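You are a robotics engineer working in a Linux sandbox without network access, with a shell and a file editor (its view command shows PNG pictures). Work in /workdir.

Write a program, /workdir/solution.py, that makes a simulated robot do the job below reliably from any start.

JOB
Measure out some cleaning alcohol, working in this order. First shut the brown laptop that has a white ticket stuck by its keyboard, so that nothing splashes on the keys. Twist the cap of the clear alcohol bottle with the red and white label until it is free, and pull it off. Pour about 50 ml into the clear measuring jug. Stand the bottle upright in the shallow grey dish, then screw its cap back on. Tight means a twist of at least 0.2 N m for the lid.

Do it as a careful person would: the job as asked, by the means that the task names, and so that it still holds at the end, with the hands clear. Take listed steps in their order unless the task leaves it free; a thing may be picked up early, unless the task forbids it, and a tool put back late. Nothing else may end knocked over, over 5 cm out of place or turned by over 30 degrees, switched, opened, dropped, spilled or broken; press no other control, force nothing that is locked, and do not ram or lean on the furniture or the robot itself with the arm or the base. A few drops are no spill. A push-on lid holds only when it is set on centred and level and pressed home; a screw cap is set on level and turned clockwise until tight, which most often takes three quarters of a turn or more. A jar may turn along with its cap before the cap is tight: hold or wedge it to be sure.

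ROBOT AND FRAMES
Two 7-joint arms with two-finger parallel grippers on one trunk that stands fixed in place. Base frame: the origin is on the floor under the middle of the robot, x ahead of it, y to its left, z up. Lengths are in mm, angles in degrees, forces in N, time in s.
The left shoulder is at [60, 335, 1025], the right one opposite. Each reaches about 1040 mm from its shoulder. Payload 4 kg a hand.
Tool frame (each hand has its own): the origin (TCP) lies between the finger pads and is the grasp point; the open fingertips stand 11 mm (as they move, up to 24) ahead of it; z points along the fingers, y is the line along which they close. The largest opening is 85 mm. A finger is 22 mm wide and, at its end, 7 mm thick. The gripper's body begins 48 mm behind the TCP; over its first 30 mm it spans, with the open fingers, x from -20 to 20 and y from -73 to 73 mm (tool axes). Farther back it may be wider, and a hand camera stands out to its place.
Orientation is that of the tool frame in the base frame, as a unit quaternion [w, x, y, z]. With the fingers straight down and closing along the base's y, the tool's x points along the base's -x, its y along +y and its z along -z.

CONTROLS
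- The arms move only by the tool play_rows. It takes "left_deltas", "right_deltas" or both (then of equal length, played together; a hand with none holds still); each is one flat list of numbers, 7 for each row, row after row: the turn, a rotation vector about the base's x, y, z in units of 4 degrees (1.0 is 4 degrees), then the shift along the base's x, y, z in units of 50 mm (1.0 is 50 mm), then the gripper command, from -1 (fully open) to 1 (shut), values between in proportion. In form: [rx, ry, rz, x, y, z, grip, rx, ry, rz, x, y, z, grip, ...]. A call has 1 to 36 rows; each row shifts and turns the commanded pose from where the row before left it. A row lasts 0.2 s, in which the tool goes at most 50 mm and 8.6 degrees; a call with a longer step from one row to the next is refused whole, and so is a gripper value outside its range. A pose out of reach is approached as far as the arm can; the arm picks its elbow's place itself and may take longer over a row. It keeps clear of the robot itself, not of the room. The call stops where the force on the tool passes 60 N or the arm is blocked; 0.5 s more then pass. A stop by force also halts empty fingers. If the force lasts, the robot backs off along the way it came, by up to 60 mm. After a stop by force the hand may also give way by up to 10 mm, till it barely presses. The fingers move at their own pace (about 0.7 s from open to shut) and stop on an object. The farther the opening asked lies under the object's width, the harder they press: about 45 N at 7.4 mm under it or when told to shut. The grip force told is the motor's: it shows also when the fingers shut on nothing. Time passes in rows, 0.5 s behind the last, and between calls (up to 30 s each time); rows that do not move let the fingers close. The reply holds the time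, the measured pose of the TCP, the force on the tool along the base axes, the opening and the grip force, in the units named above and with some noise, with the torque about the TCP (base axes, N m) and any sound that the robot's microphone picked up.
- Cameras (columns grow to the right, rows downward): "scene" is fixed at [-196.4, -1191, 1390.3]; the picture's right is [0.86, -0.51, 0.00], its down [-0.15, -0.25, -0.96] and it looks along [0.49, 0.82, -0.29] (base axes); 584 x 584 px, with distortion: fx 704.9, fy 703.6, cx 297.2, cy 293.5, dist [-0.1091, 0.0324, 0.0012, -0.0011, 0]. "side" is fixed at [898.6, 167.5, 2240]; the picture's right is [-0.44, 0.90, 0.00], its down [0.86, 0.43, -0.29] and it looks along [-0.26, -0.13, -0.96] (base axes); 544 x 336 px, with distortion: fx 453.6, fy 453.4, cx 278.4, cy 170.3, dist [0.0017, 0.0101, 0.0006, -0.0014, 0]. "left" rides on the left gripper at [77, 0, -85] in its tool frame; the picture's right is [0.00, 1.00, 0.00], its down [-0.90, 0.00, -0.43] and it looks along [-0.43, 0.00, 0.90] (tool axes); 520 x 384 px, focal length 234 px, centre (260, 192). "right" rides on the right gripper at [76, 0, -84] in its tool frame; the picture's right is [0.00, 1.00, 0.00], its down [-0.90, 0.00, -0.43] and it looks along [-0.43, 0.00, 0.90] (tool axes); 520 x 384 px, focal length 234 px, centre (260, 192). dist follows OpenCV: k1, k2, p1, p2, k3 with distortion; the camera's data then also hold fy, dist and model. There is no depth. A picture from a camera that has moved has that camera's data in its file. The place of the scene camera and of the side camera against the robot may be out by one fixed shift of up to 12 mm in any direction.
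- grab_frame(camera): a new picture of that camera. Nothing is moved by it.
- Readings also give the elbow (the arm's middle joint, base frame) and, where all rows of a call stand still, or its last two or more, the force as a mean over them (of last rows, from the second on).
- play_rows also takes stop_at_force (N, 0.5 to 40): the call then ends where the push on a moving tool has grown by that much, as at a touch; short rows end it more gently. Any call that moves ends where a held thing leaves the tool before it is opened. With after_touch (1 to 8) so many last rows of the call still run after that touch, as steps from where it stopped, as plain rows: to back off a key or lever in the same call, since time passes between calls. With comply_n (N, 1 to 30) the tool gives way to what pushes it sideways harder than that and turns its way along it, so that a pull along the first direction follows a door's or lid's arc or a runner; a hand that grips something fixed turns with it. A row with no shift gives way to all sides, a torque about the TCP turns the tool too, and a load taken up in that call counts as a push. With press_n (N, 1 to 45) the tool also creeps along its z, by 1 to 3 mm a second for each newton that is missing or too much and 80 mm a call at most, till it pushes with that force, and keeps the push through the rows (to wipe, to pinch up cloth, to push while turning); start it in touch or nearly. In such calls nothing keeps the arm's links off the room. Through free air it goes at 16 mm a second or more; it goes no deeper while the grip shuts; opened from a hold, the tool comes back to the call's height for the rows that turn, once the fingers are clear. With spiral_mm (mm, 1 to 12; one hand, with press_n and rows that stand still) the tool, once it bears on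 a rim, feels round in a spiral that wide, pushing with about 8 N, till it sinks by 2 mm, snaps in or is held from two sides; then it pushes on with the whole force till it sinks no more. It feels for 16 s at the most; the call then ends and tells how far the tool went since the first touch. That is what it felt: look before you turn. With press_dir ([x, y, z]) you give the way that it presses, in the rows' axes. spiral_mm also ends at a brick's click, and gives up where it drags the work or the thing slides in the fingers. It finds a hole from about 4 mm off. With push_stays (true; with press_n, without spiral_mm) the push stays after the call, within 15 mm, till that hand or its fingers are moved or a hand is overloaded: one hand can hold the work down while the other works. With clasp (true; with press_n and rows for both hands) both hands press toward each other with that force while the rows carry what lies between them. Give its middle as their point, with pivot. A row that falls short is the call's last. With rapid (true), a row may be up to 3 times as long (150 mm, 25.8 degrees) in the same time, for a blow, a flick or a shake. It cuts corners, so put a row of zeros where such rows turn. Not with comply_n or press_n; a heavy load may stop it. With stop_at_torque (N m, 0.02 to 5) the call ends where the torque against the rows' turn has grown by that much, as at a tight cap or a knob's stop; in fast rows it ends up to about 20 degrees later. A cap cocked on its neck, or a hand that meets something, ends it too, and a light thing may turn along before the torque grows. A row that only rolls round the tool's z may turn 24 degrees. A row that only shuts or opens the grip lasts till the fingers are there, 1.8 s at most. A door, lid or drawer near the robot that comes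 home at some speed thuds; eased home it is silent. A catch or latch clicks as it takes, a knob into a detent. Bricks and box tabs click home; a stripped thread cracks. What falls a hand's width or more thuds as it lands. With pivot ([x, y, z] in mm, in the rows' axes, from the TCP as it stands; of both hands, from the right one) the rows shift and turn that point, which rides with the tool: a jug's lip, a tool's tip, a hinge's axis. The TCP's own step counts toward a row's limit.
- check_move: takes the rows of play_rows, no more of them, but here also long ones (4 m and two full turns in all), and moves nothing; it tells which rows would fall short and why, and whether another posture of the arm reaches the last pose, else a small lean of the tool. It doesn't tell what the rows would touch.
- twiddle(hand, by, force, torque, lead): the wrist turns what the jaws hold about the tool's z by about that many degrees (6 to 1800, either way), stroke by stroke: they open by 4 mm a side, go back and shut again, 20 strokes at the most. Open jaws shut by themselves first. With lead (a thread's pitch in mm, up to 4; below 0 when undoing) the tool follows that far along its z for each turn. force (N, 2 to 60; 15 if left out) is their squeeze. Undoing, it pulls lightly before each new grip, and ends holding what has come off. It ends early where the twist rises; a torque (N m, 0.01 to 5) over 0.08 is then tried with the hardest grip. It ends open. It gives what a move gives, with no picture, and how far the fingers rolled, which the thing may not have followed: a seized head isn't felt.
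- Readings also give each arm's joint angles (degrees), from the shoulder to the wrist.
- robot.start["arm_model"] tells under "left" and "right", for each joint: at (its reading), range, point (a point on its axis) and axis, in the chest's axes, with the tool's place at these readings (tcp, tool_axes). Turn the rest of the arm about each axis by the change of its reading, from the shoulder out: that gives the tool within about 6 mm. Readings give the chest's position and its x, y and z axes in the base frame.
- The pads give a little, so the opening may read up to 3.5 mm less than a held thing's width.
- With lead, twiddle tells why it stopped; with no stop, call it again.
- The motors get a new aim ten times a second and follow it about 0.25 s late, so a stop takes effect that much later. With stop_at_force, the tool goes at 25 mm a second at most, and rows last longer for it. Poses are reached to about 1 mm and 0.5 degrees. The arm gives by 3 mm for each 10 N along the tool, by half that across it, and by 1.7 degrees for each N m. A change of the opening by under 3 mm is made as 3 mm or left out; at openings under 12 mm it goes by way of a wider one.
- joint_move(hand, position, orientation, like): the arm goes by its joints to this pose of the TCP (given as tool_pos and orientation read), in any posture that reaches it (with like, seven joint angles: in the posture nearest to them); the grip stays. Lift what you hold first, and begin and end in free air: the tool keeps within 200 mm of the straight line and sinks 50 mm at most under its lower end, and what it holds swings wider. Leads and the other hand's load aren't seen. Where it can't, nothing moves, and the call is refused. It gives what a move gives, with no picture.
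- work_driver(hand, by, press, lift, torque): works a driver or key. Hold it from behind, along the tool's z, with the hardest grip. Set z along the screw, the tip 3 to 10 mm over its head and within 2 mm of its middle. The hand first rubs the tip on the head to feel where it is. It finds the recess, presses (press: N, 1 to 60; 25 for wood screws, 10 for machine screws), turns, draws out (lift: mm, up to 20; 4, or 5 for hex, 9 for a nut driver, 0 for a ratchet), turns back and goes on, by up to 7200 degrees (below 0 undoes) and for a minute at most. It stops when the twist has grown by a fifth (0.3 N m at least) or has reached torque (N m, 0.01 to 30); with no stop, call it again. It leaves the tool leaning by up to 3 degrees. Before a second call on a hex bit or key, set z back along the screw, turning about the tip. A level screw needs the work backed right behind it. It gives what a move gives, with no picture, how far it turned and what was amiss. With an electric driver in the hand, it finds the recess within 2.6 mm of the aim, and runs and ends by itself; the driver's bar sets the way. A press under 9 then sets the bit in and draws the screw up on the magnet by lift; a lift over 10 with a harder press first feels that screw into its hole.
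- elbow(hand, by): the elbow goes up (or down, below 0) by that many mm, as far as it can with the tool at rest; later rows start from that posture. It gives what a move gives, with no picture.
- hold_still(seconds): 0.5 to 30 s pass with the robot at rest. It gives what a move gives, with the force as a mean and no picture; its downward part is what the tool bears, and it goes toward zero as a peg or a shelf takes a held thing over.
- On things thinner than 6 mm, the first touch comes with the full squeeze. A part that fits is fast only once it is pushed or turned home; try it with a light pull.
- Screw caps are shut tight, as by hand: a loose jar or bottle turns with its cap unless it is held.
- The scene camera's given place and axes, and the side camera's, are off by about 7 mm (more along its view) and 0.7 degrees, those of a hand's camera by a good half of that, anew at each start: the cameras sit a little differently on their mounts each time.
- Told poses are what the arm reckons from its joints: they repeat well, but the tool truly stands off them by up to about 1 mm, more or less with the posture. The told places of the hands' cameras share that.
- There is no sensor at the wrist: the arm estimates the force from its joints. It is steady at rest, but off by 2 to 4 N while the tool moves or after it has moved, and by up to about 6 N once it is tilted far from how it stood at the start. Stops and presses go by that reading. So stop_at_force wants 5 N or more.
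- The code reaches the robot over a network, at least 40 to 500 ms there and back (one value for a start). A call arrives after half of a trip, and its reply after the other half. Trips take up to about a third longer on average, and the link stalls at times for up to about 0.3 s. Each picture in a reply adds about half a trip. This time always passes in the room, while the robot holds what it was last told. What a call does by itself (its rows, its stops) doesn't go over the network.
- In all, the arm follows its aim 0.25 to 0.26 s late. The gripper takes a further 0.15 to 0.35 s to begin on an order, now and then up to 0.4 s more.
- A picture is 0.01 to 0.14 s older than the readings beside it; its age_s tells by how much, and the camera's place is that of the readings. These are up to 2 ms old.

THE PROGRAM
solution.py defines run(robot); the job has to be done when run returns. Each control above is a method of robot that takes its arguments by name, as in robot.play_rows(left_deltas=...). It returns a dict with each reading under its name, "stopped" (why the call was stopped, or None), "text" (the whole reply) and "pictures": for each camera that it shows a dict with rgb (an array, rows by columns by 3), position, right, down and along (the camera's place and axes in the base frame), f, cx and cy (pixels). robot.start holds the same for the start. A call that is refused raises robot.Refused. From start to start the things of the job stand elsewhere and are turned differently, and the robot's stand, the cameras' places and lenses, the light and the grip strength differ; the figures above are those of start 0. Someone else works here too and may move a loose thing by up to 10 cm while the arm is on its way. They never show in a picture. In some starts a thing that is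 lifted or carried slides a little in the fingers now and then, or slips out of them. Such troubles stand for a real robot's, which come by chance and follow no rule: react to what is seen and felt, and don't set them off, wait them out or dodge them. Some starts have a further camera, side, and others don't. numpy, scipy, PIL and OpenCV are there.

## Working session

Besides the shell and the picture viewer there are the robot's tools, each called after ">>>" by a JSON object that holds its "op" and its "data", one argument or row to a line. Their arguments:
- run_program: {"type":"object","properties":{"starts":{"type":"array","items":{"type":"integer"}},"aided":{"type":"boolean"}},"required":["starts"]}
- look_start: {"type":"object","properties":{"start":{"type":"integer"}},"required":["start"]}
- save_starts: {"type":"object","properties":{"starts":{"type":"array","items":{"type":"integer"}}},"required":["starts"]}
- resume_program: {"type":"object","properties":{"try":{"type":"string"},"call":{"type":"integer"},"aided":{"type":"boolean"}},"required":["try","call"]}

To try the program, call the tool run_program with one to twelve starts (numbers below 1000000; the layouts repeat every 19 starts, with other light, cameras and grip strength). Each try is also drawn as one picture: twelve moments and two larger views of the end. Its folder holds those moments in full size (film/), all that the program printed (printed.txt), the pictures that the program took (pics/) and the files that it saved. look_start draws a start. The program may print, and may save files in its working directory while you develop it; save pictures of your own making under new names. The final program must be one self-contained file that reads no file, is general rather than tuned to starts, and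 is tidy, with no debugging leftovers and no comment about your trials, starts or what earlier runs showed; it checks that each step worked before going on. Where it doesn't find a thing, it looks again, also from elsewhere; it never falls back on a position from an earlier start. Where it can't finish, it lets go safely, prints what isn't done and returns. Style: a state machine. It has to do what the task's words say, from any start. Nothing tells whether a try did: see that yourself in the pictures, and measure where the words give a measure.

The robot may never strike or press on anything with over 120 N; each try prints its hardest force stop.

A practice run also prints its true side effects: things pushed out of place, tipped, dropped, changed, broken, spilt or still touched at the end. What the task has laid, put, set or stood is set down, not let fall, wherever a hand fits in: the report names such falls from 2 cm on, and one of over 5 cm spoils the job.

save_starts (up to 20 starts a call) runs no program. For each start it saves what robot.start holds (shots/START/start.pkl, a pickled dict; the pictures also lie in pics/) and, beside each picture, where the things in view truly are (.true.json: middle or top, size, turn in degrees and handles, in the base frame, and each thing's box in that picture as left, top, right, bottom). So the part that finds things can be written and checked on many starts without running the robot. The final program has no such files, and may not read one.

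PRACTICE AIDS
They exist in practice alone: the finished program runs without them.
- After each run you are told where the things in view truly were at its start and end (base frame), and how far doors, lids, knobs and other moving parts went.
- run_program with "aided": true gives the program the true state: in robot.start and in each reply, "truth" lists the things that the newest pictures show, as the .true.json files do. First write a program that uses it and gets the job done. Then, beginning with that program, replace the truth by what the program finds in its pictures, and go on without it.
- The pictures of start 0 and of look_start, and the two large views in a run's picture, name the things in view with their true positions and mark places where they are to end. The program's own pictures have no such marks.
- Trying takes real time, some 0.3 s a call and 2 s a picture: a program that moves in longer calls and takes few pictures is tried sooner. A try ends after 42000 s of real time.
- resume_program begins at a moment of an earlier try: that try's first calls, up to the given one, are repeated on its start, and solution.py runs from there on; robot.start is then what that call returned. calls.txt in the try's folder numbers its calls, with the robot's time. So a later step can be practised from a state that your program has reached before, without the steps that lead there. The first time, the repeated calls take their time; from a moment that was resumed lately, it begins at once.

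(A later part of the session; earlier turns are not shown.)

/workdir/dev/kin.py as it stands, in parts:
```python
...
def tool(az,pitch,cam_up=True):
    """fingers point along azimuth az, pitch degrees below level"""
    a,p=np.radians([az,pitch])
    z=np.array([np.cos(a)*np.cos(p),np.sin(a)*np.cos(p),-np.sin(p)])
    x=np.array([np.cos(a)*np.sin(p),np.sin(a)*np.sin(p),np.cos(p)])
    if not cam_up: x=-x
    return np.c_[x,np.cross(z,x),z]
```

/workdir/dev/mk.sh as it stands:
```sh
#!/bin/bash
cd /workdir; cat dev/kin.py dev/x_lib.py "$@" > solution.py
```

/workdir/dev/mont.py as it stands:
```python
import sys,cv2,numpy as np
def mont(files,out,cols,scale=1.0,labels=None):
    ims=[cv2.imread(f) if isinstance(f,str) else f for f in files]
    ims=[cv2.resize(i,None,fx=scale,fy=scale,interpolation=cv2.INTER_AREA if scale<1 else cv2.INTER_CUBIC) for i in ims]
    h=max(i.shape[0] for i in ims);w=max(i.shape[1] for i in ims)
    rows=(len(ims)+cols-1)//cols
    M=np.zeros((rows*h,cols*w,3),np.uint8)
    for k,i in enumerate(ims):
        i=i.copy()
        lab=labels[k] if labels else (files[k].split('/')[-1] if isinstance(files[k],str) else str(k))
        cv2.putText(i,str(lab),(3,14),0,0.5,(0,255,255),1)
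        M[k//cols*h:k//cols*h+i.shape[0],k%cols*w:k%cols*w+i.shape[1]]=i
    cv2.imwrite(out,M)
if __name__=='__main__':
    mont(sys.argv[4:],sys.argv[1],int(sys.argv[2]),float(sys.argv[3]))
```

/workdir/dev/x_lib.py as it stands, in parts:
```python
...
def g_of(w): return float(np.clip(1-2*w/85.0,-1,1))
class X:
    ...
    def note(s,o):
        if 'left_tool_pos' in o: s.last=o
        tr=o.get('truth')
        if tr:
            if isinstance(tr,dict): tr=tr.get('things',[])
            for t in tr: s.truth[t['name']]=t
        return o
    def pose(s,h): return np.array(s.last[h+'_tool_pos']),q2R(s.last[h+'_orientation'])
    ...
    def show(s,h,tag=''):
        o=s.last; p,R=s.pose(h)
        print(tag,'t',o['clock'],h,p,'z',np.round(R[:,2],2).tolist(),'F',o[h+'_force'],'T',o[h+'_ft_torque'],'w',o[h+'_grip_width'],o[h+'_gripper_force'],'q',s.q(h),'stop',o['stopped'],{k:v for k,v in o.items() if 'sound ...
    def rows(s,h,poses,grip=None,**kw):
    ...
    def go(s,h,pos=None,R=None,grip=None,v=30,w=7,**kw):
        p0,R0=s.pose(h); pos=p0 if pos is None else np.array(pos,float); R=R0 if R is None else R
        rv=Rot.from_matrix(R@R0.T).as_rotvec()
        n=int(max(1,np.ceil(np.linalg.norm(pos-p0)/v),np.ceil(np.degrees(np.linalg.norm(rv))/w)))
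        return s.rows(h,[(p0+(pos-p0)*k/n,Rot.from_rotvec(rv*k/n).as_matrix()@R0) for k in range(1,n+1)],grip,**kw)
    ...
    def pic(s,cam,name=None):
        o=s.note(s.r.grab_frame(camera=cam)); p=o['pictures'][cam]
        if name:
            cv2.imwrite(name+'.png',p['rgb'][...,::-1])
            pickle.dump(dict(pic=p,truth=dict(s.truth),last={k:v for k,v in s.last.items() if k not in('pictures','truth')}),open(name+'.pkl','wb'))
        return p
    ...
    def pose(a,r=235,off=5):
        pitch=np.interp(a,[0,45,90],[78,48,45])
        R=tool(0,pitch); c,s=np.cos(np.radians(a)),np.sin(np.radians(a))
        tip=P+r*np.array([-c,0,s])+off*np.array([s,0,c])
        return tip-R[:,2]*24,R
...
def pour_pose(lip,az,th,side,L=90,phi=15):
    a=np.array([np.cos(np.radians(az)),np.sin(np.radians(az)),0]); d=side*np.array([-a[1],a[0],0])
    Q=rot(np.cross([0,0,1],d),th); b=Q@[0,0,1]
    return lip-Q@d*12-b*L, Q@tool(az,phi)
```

>>> {"op": "resume_program", "data": {
  "try": "004_start4",
  "call": 71,
  "aided": true
}}

```text
start 4: the program ran to its end; ended at 332 s after 69 calls; force stops 0; side effects: alcohol bottle is still touched; alcohol bottle/cap is still touched; picture: runs/006_start4/film.png
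truly, at the start (base frame, mm): ticketed laptop lid middle [809.0, 194.0, 914.0], turned to 70.0 degrees (shut 0.0, open 112.0); alcohol bottle middle [562.0, -100.0, 844.0], turned -54.0 degrees; measuring jug middle [564.0, -447.0, 832.0], turned -144.0 degrees; parts dish middle [750.0, -170.0, 766.0], turned 90.0 degrees; lid middle [562.0, -100.0, 923.0], turned -54.0 degrees
truly, at the end (base frame, mm): ticketed laptop lid middle [718.0, 192.0, 786.0], turned to -0.0 degrees (shut 0.0, open 112.0); alcohol bottle middle [591.0, -430.0, 1016.0], turned -39.0 degrees; measuring jug middle [570.0, -482.0, 832.0], turned -156.0 degrees; parts dish middle [750.0, -170.0, 766.0], turned 90.0 degrees; lid middle [437.0, -617.0, 1083.0], turned -110.0 degrees; charger lead middle [799.0, -350.0, 763.0]; laptop charger middle [850.0, -450.0, 775.0], turned 0.0 degrees; mains lead middle [902.0, -270.0, 772.0]
truly, parts that move: ticketed laptop lid turns from 0 (shut) to 112 (open) degrees: 70 at the start, -0 to 70 on the way, -0 at the end
 t 152.7 left [ 563.1 -100.   844.8] z [0.25, -0.93, -0.25] F [-5.1, -4.3, -1.9] T [0.29, -0.25, 0.8] w 60.4 29.9 q [  9.8  62.4 -12.3 103.7  64.1 -58.9  -8.1] stop None {}
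 t 152.7 right [ 560.7 -105.7  950. ] z [0.17, 0.61, -0.77] F [0.0, -1.5, 0.7] T [0.11, 0.04, -0.07] w 29.2 19.7 q [-37.3  63.5 -87.1  98.7  50.7  45.8  21.9] stop None {}
 t 163.3 right [ 430.7 -619.7 1090.8] z [0.66, 0.25, -0.71] F [0.1, -1.0, -1.0] T [0.36, -0.22, 0.25] w 29.2 20.0 q [-108.1   65.2 -112.9   95.7   43.9   66.4   23.8] stop None {}
over t 171.0 left [ 590.  -430.2 1009.8] z [0.53, -0.81, -0.26] F [-3.9, -3.2, -0.2] T [0.34, -0.03, 0.75] w 60.4 29.5 q [ 53.8  57.9  -0.8  62.4   9.4 -15.4  -8. ] stop None {}
up [-1.06, -1.05, -1.04, -1.04] []
['stopped', 'text', 'clock', "left joints allow a turn about the tool's z of", 'truth', 'pictures'] ('alcohol bottle', [633.0, -402.0, 969.0], -43.0, 40)
th 40 [6.63, 6.68] []
['stopped', 'text', 'clock', "left joints allow a turn about the tool's z of", 'truth', 'pictures'] ('alcohol bottle', [645.0, -395.0, 951.0], -48.0, 60)
th 60 [2.85, 2.95] []
['stopped', 'text', 'clock', "left joints allow a turn about the tool's z of", 'truth', 'pictures'] ('alcohol bottle', [648.0, -392.0, 961.0], -50.0, 66)
th 66 [-0.3, -0.29] []
['stopped', 'text', 'clock', "left joints allow a turn about the tool's z of", 'truth', 'pictures'] ('alcohol bottle', [651.0, -392.0, 968.0], -51.0, 70)
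th 70 [1.21, 1.14] []
['stopped', 'text', 'clock', "left joints allow a turn about the tool's z of", 'truth', 'pictures'] ('alcohol bottle', [651.0, -392.0, 973.0], -52.0, 73)
th 73 [-0.64, -0.64] []
['stopped', 'text', 'clock', "left joints allow a turn about the tool's z of", 'truth', 'pictures'] ('alcohol bottle', [650.0, -391.0, 976.0], -53.0, 76)
th 76 [1.25, 1.19] []
['stopped', 'text', 'clock', "left joints allow a turn about the tool's z of", 'truth', 'pictures'] ('alcohol bottle', [651.0, -392.0, 980.0], -54.0, 79)
th 79 [-0.96, -0.92] []
['stopped', 'text', 'clock', "left joints allow a turn about the tool's z of", 'truth', 'pictures'] ('alcohol bottle', [651.0, -391.0, 985.0], -55.0, 82)
th 82 [-0.61, -0.6] []
up [-1.0, -0.96, -1.01, -1.02] []
{'name': 'measuring jug', 'centre': [570.0, -482.0, 832.0], 'size': [173.0, 120.0, 145.0], 'yaw': -156.0, 'tilt': 0, 'foot_top_z': [760.0, 905.0], 'handles': [[497.0, -515.0, 840.0]]}
```

```bash
cd /workdir; R=runs/006_start4; python3 dev/mont.py view/a.png 4 0.8 $R/r_0.png $R/r_40.png $R/r_60.png $R/r_76.png $R/r_79.png $R/r_82.png $R/r_done.png $R/l_off.png $R/l_0.png $R/l_60.png $R/l_70.png $R/l_76.png $R/l_79.png $R/l_82.png $R/l_82b.png $R/l_done.png
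```

```text
(no output)
```

View /workdir/view/a.png

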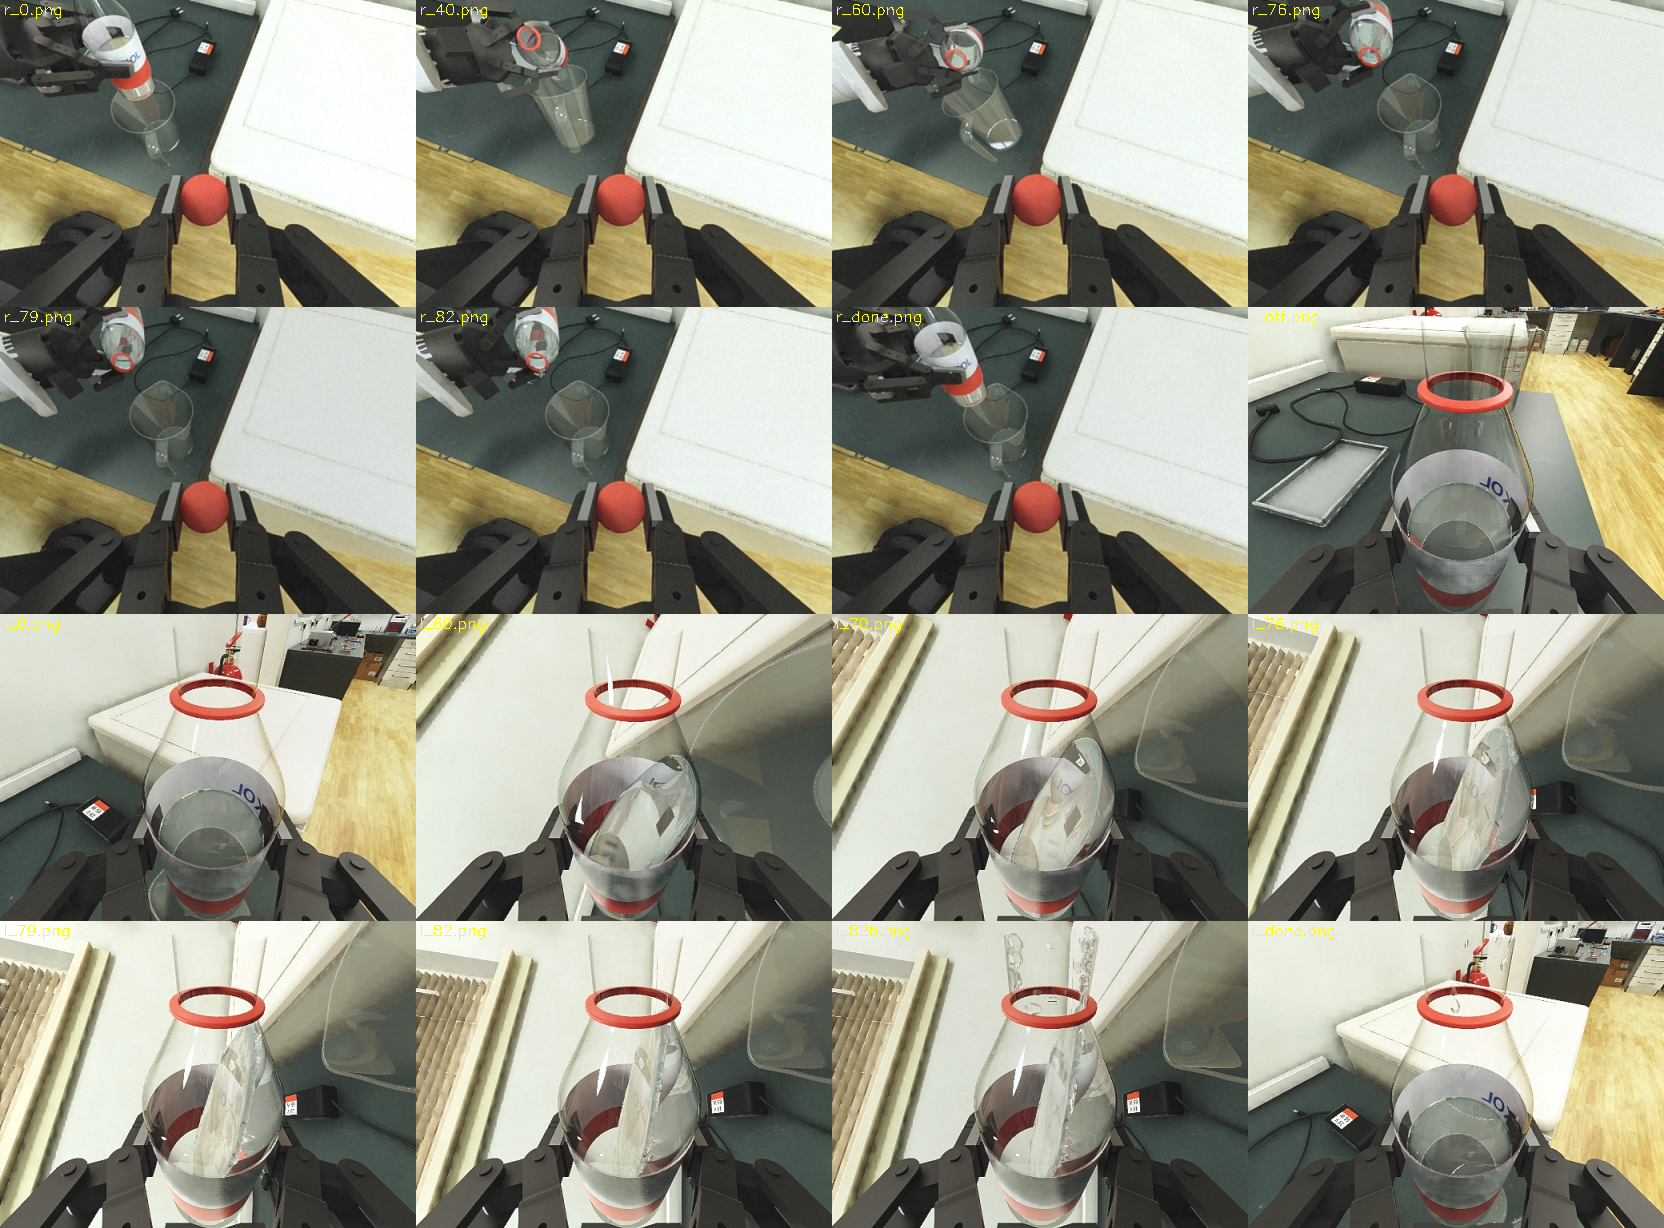

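```bash
cd /workdir; R=runs/006_start4; python3 -c "
import cv2,numpy as np
ims=[cv2.resize(cv2.imread('$R/%s.png'%n)[0:330,170:380],None,fx=2,fy=2,interpolation=cv2.INTER_CUBIC) for n in ['l_79b','l_82','l_82b','l_done']]
cv2.imwrite('view/a.png',np.hstack(ims))"; cat $R/calls.txt | sed -n '71,90p' | tr '\n' ';'
```

```text
71 152.7 s play_rows;72 154.7 s play_rows;73 155.1 s grab_frame;74 155.8 s grab_frame;75 157.9 s play_rows;76 163.3 s play_rows;77 165.7 s play_rows;78 166.2 s grab_frame;79 171.0 s play_rows;80 171.5 s grab_frame;81 172.2 s grab_frame;82 177.3 s hold_still;83 182.4 s hold_still;84 187.3 s hold_still;85 192.3 s hold_still;86 196.2 s play_rows;87 196.7 s grab_frame;88 197.4 s grab_frame;89 202.6 s hold_still;90 207.6 s hold_still;
```

View /workdir/view/a.png

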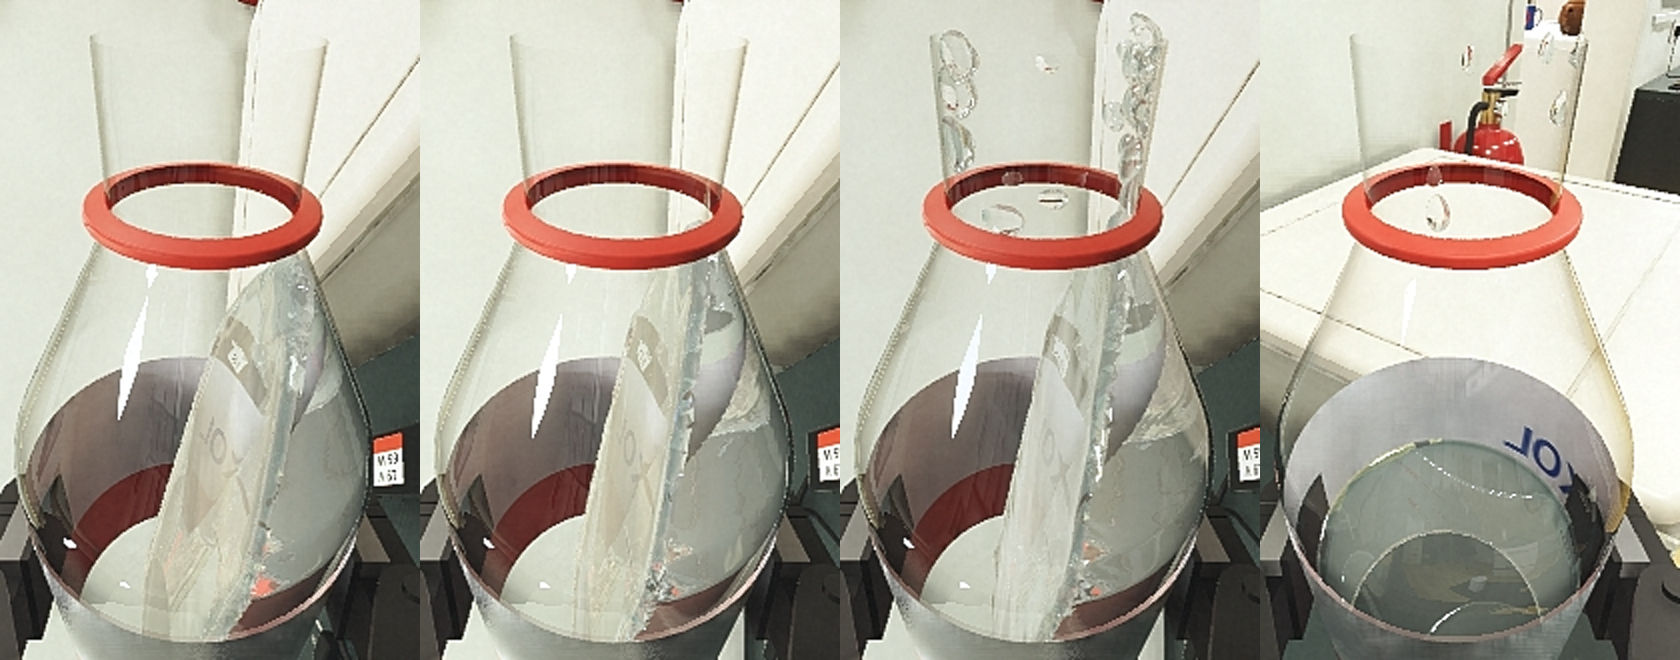

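```bash
cd /workdir; cat >> dev/x_lib.py <<'E'
HANDPTS=np.array([[x_,s*y_,z_] for s in(1,-1) for x_,y_,z_ in [(11,45,18),(-11,45,18),(14,58,-15),(-14,58,-15),(20,70,-48),(-20,70,-48),(20,70,-78),(-20,70,-78),(35,40,-100),(-55,25,-100),(-55,25,-130),(95,22,-85),(0,48,-200),(0,50,-310),(75,48,-170),(-48,0,-310)]],float)
def pour_clear(J,az,th,side,back=15,gap=12):
    d=side*np.array([-np.sin(np.radians(az)),np.cos(np.radians(az)),0])
    p,R=pour_pose(J-back*d,az,th,side)
    b=R@tool(az,15).T@[0,0,1]
    low=min((p+HANDPTS[:8].tolist()[0][0]*0+HANDPTS@R.T)[:,2].min(), p[2]-78*b[2]-32*np.sin(np.radians(th)))
    return p+[0,0,J[2]+gap-low],R
E
cat > dev/x1.py <<'E'
def run(robot):
    x=X(robot); x.grip={'left':g_of(52),'right':g_of(22)}
    J=np.array([564,-447,905.]); az=-57; side=-1
    x.go('right',[470,-690,1040],tool(55,35),v=25,w=4); x.show('right')
    P=lambda th: pour_clear(J,az,th,side)
    print([(t,P(t)[0].round()) for t in (0,20,40,60,80,90,100)])
    x.go('left',P(0)[0]*[0,0,1]+x.pose('left')[0]*[1,1,0],v=20)
    x.go('left',*P(0),v=20,w=3); x.show('left','over'); x.pic('left','l_0'); x.pic('right','r_0')
    def weigh(tag,n=2,sec=3):
        out=[]
        for k in range(n):
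            o=x.note(robot.hold_still(seconds=sec)); out.append(o['left_mean force'][2])
        print(tag,out,[k for k in o if not k.startswith(('left_','right_','chest'))][3:-2],time.time()-t0)
    t0=time.time()
    def tilt(a,b,step=4): return x.rows('left',[P(t) for t in np.linspace(a,b,int(np.ceil(abs(b-a)/step))+1)[1:]])
    weigh('up')
    for t in (84,87,90):
        tilt(0,76); tilt(76,t,1)
        x.show('left','th')
        for k in range(3):
            x.pic('left','l_%d_%d'%(t,k)); x.pic('right','r_%d_%d'%(t,k)); weigh('th %d'%t,2,1.5)
        tilt(t,0); weigh('up')
        x.pic('left','l_done%d'%t); x.pic('right','r_done%d'%t)
    print(x.truth['measuring jug'])
E
dev/mk.sh dev/x1.py
```

```text
(no output)
```

>>> {"op": "resume_program", "data": {
  "try": "006_start4",
  "call": 77,
  "aided": true
}}

```text
start 4: the program ran to its end; ended at 310 s after 64 calls; force stops 0; side effects: alcohol bottle is still touched; alcohol bottle/cap is still touched; picture: runs/007_start4/film.png
truly, at the start (base frame, mm): ticketed laptop lid middle [809.0, 194.0, 914.0], turned to 70.0 degrees (shut 0.0, open 112.0); alcohol bottle middle [562.0, -100.0, 844.0], turned -54.0 degrees; measuring jug middle [564.0, -447.0, 832.0], turned -144.0 degrees; parts dish middle [750.0, -170.0, 766.0], turned 90.0 degrees; lid middle [562.0, -100.0, 923.0], turned -54.0 degrees
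truly, at the end (base frame, mm): ticketed laptop lid middle [718.0, 192.0, 786.0], turned to -0.0 degrees (shut 0.0, open 112.0); alcohol bottle middle [586.0, -432.0, 1000.0], turned -42.0 degrees; measuring jug middle [564.0, -447.0, 832.0], turned -144.0 degrees; parts dish middle [750.0, -170.0, 766.0], turned 90.0 degrees; lid middle [474.0, -683.0, 1033.0], turned -73.0 degrees; charger lead middle [799.0, -350.0, 763.0]; laptop charger middle [850.0, -450.0, 775.0], turned 0.0 degrees; mains lead middle [902.0, -270.0, 772.0]
truly, parts that move: ticketed laptop lid turns from 0 (shut) to 112 (open) degrees: 70 at the start, -0 to 70 on the way, -0 at the end
 t 168.7 right [ 469.6 -689.8 1039. ] z [0.47, 0.67, -0.57] F [-1.0, -2.5, -0.5] T [0.33, -0.3, 0.16] w 29.2 19.8 q [ -85.4   81.5 -111.2   53.2   39.8  100.1   70. ] stop None {}
[(0, array([ 587., -432.,  995.])), (20, array([ 612., -416., 1001.])), (40, array([ 633., -402.,  997.])), (60, array([ 647., -393.,  984.])), (80, array([ 653., -389.,  987.])), (90, array([ 652., -390.,  987.])), (100, array([ 649., -392.,  993.]))]
over t 174.7 left [ 587.1 -431.6  994.6] z [0.53, -0.81, -0.26] F [-4.8, -1.5, -0.1] T [0.22, -0.01, 0.55] w 59.2 27.3 q [ 54.7  59.    0.6  62.9   8.7 -17.1  -8. ] stop None {}
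up [-0.35, -0.32] [] 29.73994755744934
th t 191.5 left [ 652.9 -389.1  987.2] z [0.74, -0.67, -0.02] F [-4.6, -2.0, 0.3] T [0.21, 0.23, 0.81] w 59.2 27.2 q [ 79.6  80.   65.6  64.8 -14.  -26.8  31.8] stop None {}
th 84 [0.22, 0.21] [] 799.5183670520782
th 84 [0.19, 0.25] [] 1327.7216351032257
th 84 [0.28, 0.28] [] 1735.4532043933868
up [1.01, 1.03] [] 2303.8611419200897
th t 233.3 left [ 653.1 -389.7  988.2] z [0.74, -0.67, -0.01] F [-6.4, -1.4, -0.7] T [0.15, 0.17, 0.77] w 59.2 26.5 q [ 80.   81.   67.3  64.7 -14.1 -27.   33.1] stop None {}
th 87 [0.06, 0.08] [] 3348.8881707191467
th 87 [0.11, 0.11] [] 3829.2725126743317
th 87 [0.04, 0.08] [] 4325.78799366951
up [-1.24, -1.25] [] 4742.433509588242
th t 275.8 left [ 652.5 -390.2  986.8] z [0.74, -0.67, 0.01] F [-7.2, 0.1, 1.7] T [0.31, 0.25, 0.71] w 59.2 27.1 q [ 80.6  82.8  69.8  64.6 -16.4 -27.1  35.1] stop None {}
th 90 [1.87, 1.9] [] 5732.226237535477
th 90 [1.99, 2.02] [] 6534.605668544769
th 90 [2.06, 2.06] [] 7128.183927297592
up [1.52, 1.5] [] 7467.823207139969
{'name': 'measuring jug', 'centre': [564.0, -447.0, 832.0], 'size': [173.0, 120.0, 145.0], 'yaw': -144.0, 'tilt': 0, 'foot_top_z': [760.0, 905.0], 'handles': [[499.0, -494.0, 840.0]]}
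```

```bash
cd /workdir; R=runs/007_start4; python3 -c "
import cv2,numpy as np,sys
sys.path.insert(0,'dev'); from mont import mont
N=['l_0','l_84_0','l_84_1','l_84_2','l_done84','l_87_0','l_87_1','l_87_2','l_done87','l_90_0','l_90_1','l_90_2','l_done90']
mont([cv2.imread('$R/%s.png'%n)[0:340,170:420] for n in N],'view/a.png',7,1,N)
N=['r_0','r_84_0','r_84_1','r_done84','r_87_0','r_87_1','r_done87','r_90_0','r_done90']
mont([cv2.imread('$R/%s.png'%n)[0:260,100:400] for n in N],'view/b.png',5,1.1,N)
"; cat $R/calls.txt | sed -n '78,150p' | tr '\n' ';' | sed 's/grab_frame/G/g; s/hold_still/H/g; s/play_rows/P/g'; ls -l --time-style=full-iso $R/*.png | awk '{print $7,$9}' | sort | cut -c1-8,37- | tr '\n' ' '
```

```text
78 168.7 s P;79 170.3 s P;80 174.7 s P;81 175.2 s G;82 175.8 s G;83 180.0 s H;84 183.9 s H;85 188.9 s P;86 191.5 s P;87 191.9 s G;88 192.6 s G;89 195.3 s H;90 197.7 s H;91 198.2 s G;92 198.9 s G;93 201.7 s H;94 204.2 s H;95 204.7 s G;96 205.4 s G;97 208.1 s H;98 210.7 s H;99 215.8 s P;100 219.9 s H;101 223.9 s H;102 224.4 s G;103 225.1 s G;104 230.2 s P;105 233.3 s P;106 233.8 s G;107 234.5 s G;108 237.2 s H;109 239.8 s H;110 240.2 s G;111 240.9 s G;112 243.6 s H;113 246.1 s H;114 246.5 s G;115 247.2 s G;116 249.9 s H;117 252.4 s H;118 257.9 s P;119 261.9 s H;120 265.8 s H;121 266.4 s G;122 267.1 s G;123 272.0 s P;124 275.8 s P;125 276.2 s G;126 277.0 s G;127 279.6 s H;128 282.1 s H;129 282.6 s G;130 283.2 s G;131 286.0 s H;132 288.4 s H;133 288.9 s G;134 289.6 s G;135 292.4 s H;136 294.9 s H;137 300.5 s P;138 304.5 s H;139 308.4 s H;140 308.9 s G;141 309.5 s G;00:00:00ilm.png 07:41:40_0.png 07:41:44_0.png 07:47:13_84_0.png 07:48:05_84_0.png 07:55:44_84_1.png 07:56:41_84_1.png 08:04:39_84_2.png 08:05:36_84_2.png 08:20:20_done84.png 08:20:35_done84.png 08:28:54_87_0.png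 08:30:06_87_0.png 08:38:10_87_1.png 08:39:03_87_1.png 08:46:06_87_2.png 08:47:00_87_2.png 09:00:50_done87.png 09:00:54_done87.png 09:06:02_90_0.png 09:07:41_90_0.png 09:18:14_90_1.png 09:19:41_90_1.png 09:31:33_90_2.png 09:32:37_90_2.png 09:46:15_done90.png 09:46:20_done90.png 
```

View /workdir/view/a.png

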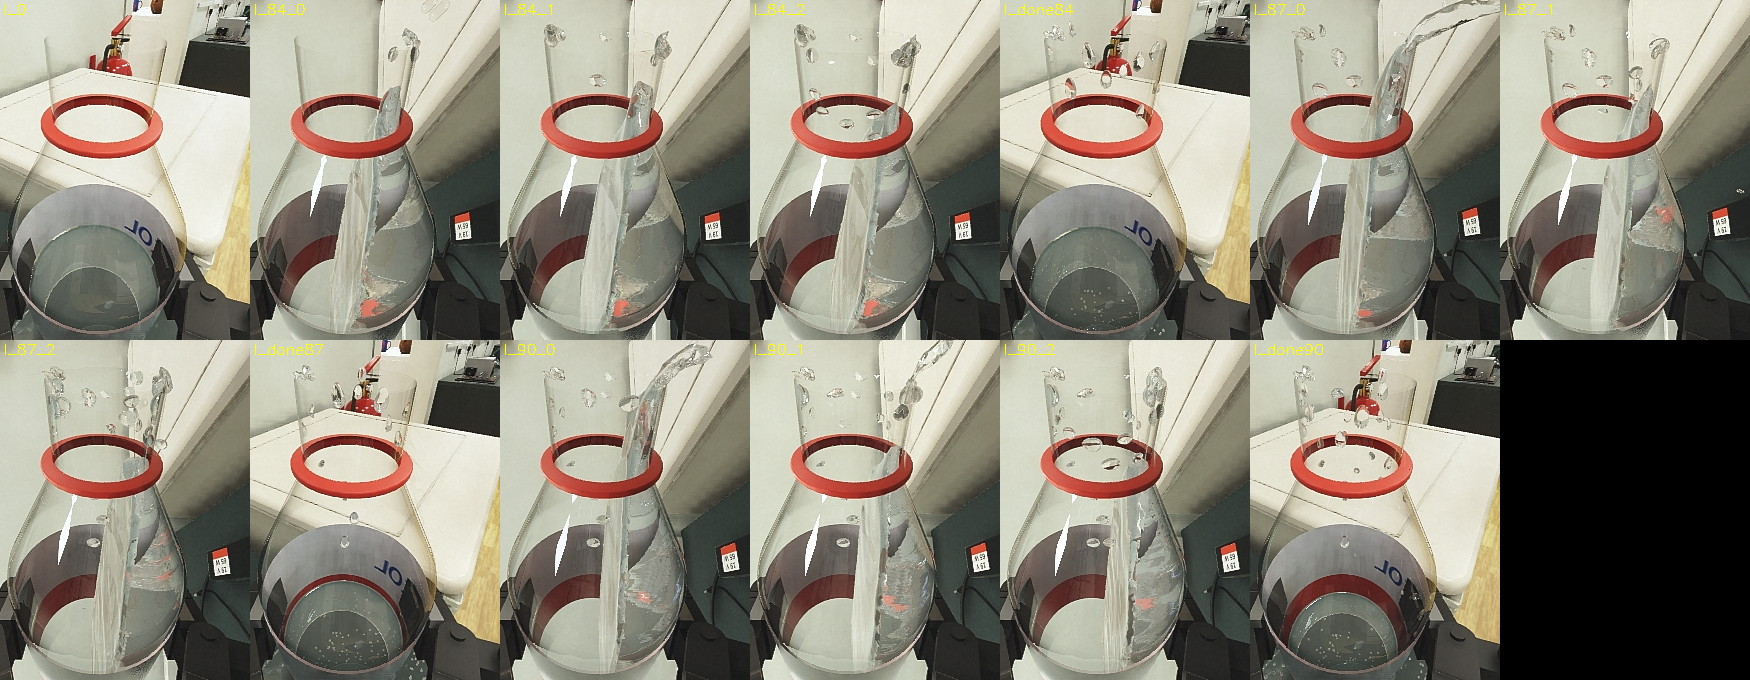

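View /workdir/view/b.png

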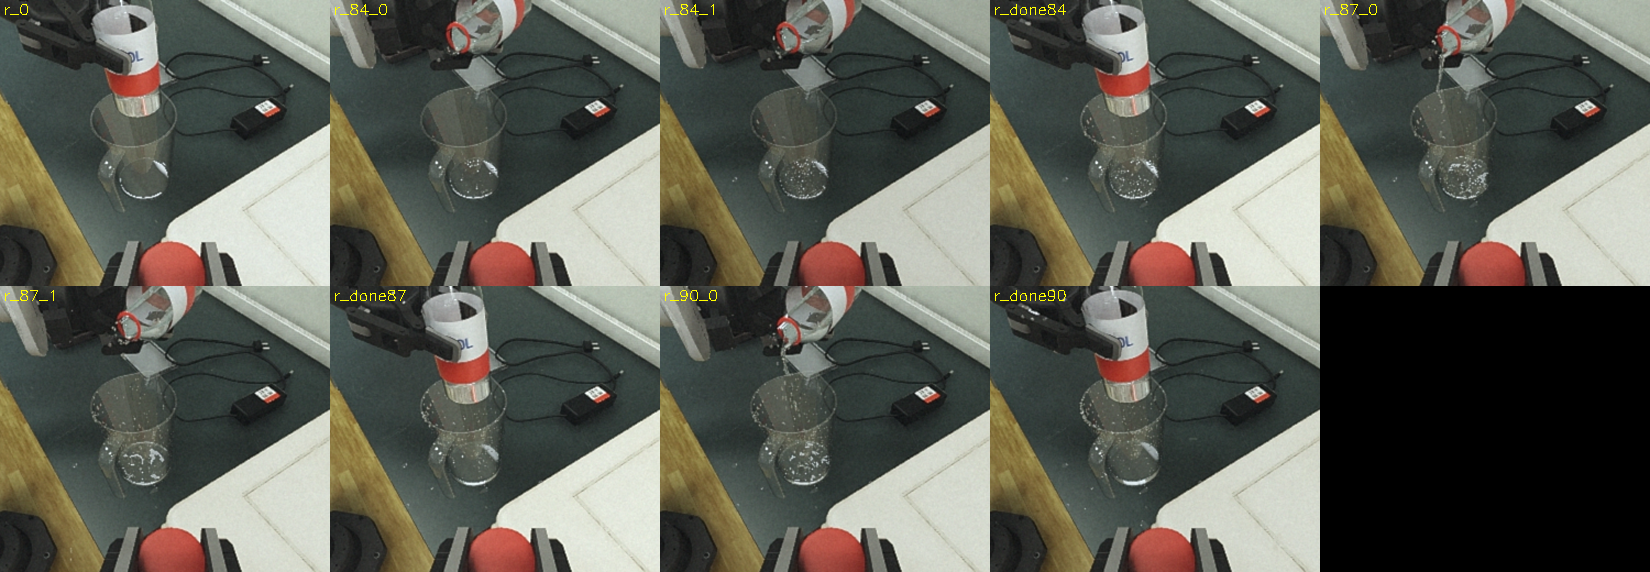

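```bash
cd /workdir; R=runs/006_start4; ls -l --time-style=full-iso $R/l_*.png | awk '{print $7,$9}' | sort | cut -c1-8,35- | tr '\n' ' '; echo; ls -l --time-style=full-iso runs/004_start4/*.png runs/003_start4/*.png | awk '{print $7,$9}' | sort | cut -c1-8,35- | tr '\n' ' '
cat > dev/vis.py <<'E'
import cv2, pickle, numpy as np
from scipy.optimize import least_squares
from scipy.ndimage import map_coordinates
from scipy.spatial.transform import Rotation as Rot
def load(f): return pickle.load(open(f,'rb'))
def camR(p): 
    M=np.array([p['right'],p['down'],p['along']]); U,_,V=np.linalg.svd(M); return U@V
def proj(p,X,d=None):
    c=(np.asarray(X)-p['position'])@camR(p).T
    if d is not None: c=Rot.from_rotvec(np.radians(d[3:6])).apply(c.reshape(-1,3)-d[:3]).reshape(c.shape)
    return c[...,:2]/c[...,2:]*p['f']+[p['cx'],p['cy']]
def circ(c,r,n=90,a0=0,a1=360):
    a=np.radians(np.linspace(a0,a1,n)); return np.array(c)+r*np.c_[np.cos(a),np.sin(a),0*a]
def draw(im,uv,col,k=1):
    for u,v in uv.reshape(-1,2):
        if np.isfinite(u) and abs(u)<5000 and abs(v)<5000: cv2.circle(im,(int((u+.5)*k),int((v+.5)*k)),1,col,-1)
E
python3 - <<'E'
import sys; sys.path.insert(0,'/workdir/dev')
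from vis import *
for f in ['runs/003_start4/l_pre','runs/003_start4/l_grip']:
    p=load('/workdir/'+f+'.pkl')['pic']; im=p['rgb'].astype(int)
    print(p['position'],p['along'],p['right'])
    u=263 if 'pre' in f else 272
    col=im[:,u-1:u+2].mean(1)
    g=np.abs(col[2:]-col[:-2]).sum(1)
    ed=[i+1 for i in range(1,len(g)-1) if g[i]>45 and g[i]>=g[i-1] and g[i]>g[i+1]]
    B=np.array([562,-100.]); D=np.linalg.norm(B-p['position'][:2])
    for v in ed:
        d=camR(p).T@[(u-260)/p['f'],(v-192)/p['f'],1]; sl=d[2]/np.hypot(*d[:2])
        print(v,col[v-2].round(),col[min(383,v+2)].round(),'z at near32 %.1f far32 %.1f near15 %.1f far15 %.1f'%tuple(p['position'][2]+sl*(D+k)-760 for k in(-32,32,-15,15)))
E
```

```text
06:50:12/l_off.png 06:50:50/l_up.png 06:51:09/l_0.png 06:52:21/l_40.png 06:52:56/l_40b.png 06:53:09/l_60.png 06:53:49/l_60b.png 06:53:57/l_66.png 06:54:35/l_66b.png 06:54:45/l_70.png 06:55:17/l_70b.png 06:56:37/l_73.png 07:06:31/l_73b.png 07:08:46/l_76.png 07:09:22/l_76b.png 07:10:17/l_79.png 07:11:20/l_79b.png 07:12:43/l_82.png 07:27:37/l_82b.png 07:36:02/l_done.png 
00:00:00/film.png 00:00:00/film.png 06:28:11/lid0.png 06:28:22/lid1.png 06:28:45/lid2.png 06:29:08/l_pre.png 06:29:13/l_at.png 06:29:41/l_grip.png 06:29:43/s_grip.png 06:34:17/r_pre.png 06:34:28/r_at.png 06:34:31/l_at.png 06:34:33/s_at.png 06:35:04/l_t0.png 06:36:03/l_t1.png 06:36:56/l_t2.png 06:37:55/l_t3.png 06:38:07/l_end.png 06:38:09/r_end.png [518.3  62.6 962.6] [ 0.1972 -0.7336 -0.6503] [-0.9671 -0.2543 -0.0063]
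14 [216. 214. 192.] [240. 240. 230.] z at near32 194.8 far32 191.1 near15 193.8 far15 192.1
31 [242. 242. 236.] [215. 213. 196.] z at near32 188.2 far32 181.5 near15 186.4 far15 183.3
33 [241. 240. 227.] [223. 222. 206.] z at near32 187.4 far32 180.3 near15 185.5 far15 182.2
39 [221. 218. 199.] [186. 177. 154.] z at near32 185.0 far32 176.7 near15 182.8 far15 178.9
45 [183. 175. 153.] [216. 159. 137.] z at near32 182.4 far32 173.0 near15 179.9 far15 175.5
47 [193. 180. 159.] [234. 151. 130.] z at near32 181.6 far32 171.7 near15 179.0 far15 174.3
56 [236. 151. 130.] [229. 104.  86.] z at near32 177.6 far32 165.9 near15 174.5 far15 169.0
59 [223. 109.  88.] [182.  53.  41.] z at near32 176.3 far32 163.9 near15 173.0 far15 167.2
86 [197.  64.  51.] [72. 62. 52.] z at near32 163.0 far32 144.5 near15 158.1 far15 149.4
92 [101.  66.  58.] [162.  56.  45.] z at near32 159.8 far32 139.8 near15 154.5 far15 145.1
94 [127.  25.  17.] [94. 74. 65.] z at near32 158.7 far32 138.2 near15 153.3 far15 143.6
96 [162.  56.  45.] [80. 86. 78.] z at near32 157.6 far32 136.6 near15 152.0 far15 142.2
98 [94. 74. 65.] [86. 92. 84.] z at near32 156.5 far32 134.9 near15 150.8 far15 140.7
131 [87. 93. 84.] [170. 166. 166.] z at near32 136.3 far32 105.1 near15 128.0 far15 113.4
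159 [149. 145. 144.] [120. 126. 115.] z at near32 115.6 far32 74.8 near15 104.8 far15 85.6
161 [128. 130. 126.] [118. 121. 108.] z at near32 114.0 far32 72.4 near15 103.0 far15 83.5
175 [119. 120. 106.] [196. 200. 199.] z at near32 102.0 far32 54.8 near15 89.5 far15 67.4
215 [200. 199. 197.] [177.  53.  45.] z at near32 60.5 far32 -6.2 near15 42.8 far15 11.5
235 [172.  51.  44.] [166. 160. 140.] z at near32 34.3 far32 -44.7 near15 13.3 far15 -23.7
244 [163. 161. 143.] [144. 116. 100.] z at near32 20.9 far32 -64.3 near15 -1.7 far15 -41.7
253 [144. 114.  99.] [61. 67. 62.] z at near32 6.5 far32 -85.6 near15 -18.0 far15 -61.1
[545.5 -40.3 934.2] [ 0.1992 -0.7321 -0.6514] [-0.9656 -0.26   -0.003 ]
4 [229. 116.  96.] [207.  76.  60.] z at near32 173.2 far32 171.2 near15 172.7 far15 171.7
109 [173.  61.  53.] [77. 80. 70.] z at near32 162.7 far32 138.0 near15 156.1 far15 144.5
118 [75. 79. 69.] [113.  37.  33.] z at near32 161.5 far32 134.2 near15 154.2 far15 141.4
124 [126.  37.  33.] [191.  65.  53.] z at near32 160.6 far32 131.6 near15 152.9 far15 139.3
126 [157.  51.  44.] [209.  76.  61.] z at near32 160.3 far32 130.7 near15 152.5 far15 138.5
128 [191.  65.  53.] [182.  53.  43.] z at near32 160.0 far32 129.8 near15 152.0 far15 137.8
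134 [167.  54.  47.] [82. 87. 79.] z at near32 159.1 far32 127.0 near15 150.6 far15 135.5
179 [92. 97. 89.] [159. 158. 155.] z at near32 151.3 far32 102.3 near15 138.3 far15 115.3
221 [141. 141. 140.] [85. 93. 86.] z at near32 141.4 far32 71.1 near15 122.7 far15 89.8
223 [ 96. 100.  93.] [ 97. 105.  96.] z at near32 140.8 far32 69.4 near15 121.8 far15 88.4
270 [124. 130. 116.] [ 96. 101.  94.] z at near32 124.4 far32 17.9 near15 96.1 far15 46.1
318 [69. 74. 69.] [ 99. 104. 100.] z at near32 96.9 far32 -68.5 near15 52.9 far15 -24.6
322 [ 99. 104. 100.] [120. 124. 122.] z at near32 93.7 far32 -78.3 near15 48.1 far15 -32.6
361 [89. 92. 88.] [78. 41. 38.] z at near32 51.1 far32 -212.1 near15 -18.8 far15 -142.2
376 [90. 40. 37.] [78. 76. 61.] z at near32 25.0 far32 -293.9 near15 -59.7 far15 -209.1
```

```bash
cd /workdir; python3 - <<'E'
import sys; sys.path.insert(0,'/workdir/dev')
from vis import *; from mont import mont
ims=[];lab=[]
for s,h in [(0,'left'),(1,'right'),(5,'left'),(6,'right'),(8,'left'),(17,'right')]:
    st=load(f'shots/{s}/start.pkl'); p=st['pictures'][h]
    q=st[h+'_orientation']; R=Rot.from_quat([*q[1:],q[0]]).as_matrix(); t=np.array(st[h+'_tool_pos'])
    print(s,h,((p['position']-t)@R).round(1),(camR(p)@R).round(3).tolist())
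    im=cv2.resize(p['rgb'][...,::-1],None,fx=3,fy=3,interpolation=cv2.INTER_CUBIC); im=(255*(im/255.)**.6).astype(np.uint8)
    for sg in(1,-1):
        for a,b in [((11,42.5,11),(11,42.5,-26.5)),((11,49.5,11),(11,49.5,-26.5)),((11,42.5,11),(11,49.5,11)),((11,42.5,-26.5),(11,49.5,-26.5)),((11,42.5,11),(-11,42.5,11))]:
            X=np.linspace(a,b,8)*[1,sg,1]; draw(im,proj(p,X@R.T+t),(0,0,255),3)
    ims.append(np.hstack([im[620:1060,330:640],im[620:1060,940:1250]])); lab.append((s,h))
mont(ims,'view/a.png',3,0.9,lab)
E
```

```text
0 left [ 76.6   0.4 -84.5] [[0.001, 1.0, 0.001], [-0.903, 0.001, -0.43], [-0.43, 0.0, 0.903]]
1 right [ 77.8  -1.4 -85.4] [[0.0, 1.0, 0.001], [-0.903, 0.001, -0.43], [-0.43, -0.001, 0.903]]
5 left [ 76.7  -0.3 -84.6] [[0.001, 1.0, 0.002], [-0.902, 0.002, -0.431], [-0.431, -0.001, 0.902]]
6 right [ 76.1  -0.8 -85.2] [[0.0, 1.0, -0.0], [-0.903, -0.0, -0.43], [-0.43, 0.0, 0.903]]
8 left [ 76.3  -0.1 -84.6] [[-0.0, 1.0, -0.0], [-0.902, -0.0, -0.431], [-0.431, 0.0, 0.902]]
17 right [ 76.3   0.8 -85.6] [[-0.001, 1.0, -0.001], [-0.903, -0.001, -0.43], [-0.43, 0.0, 0.903]]
```

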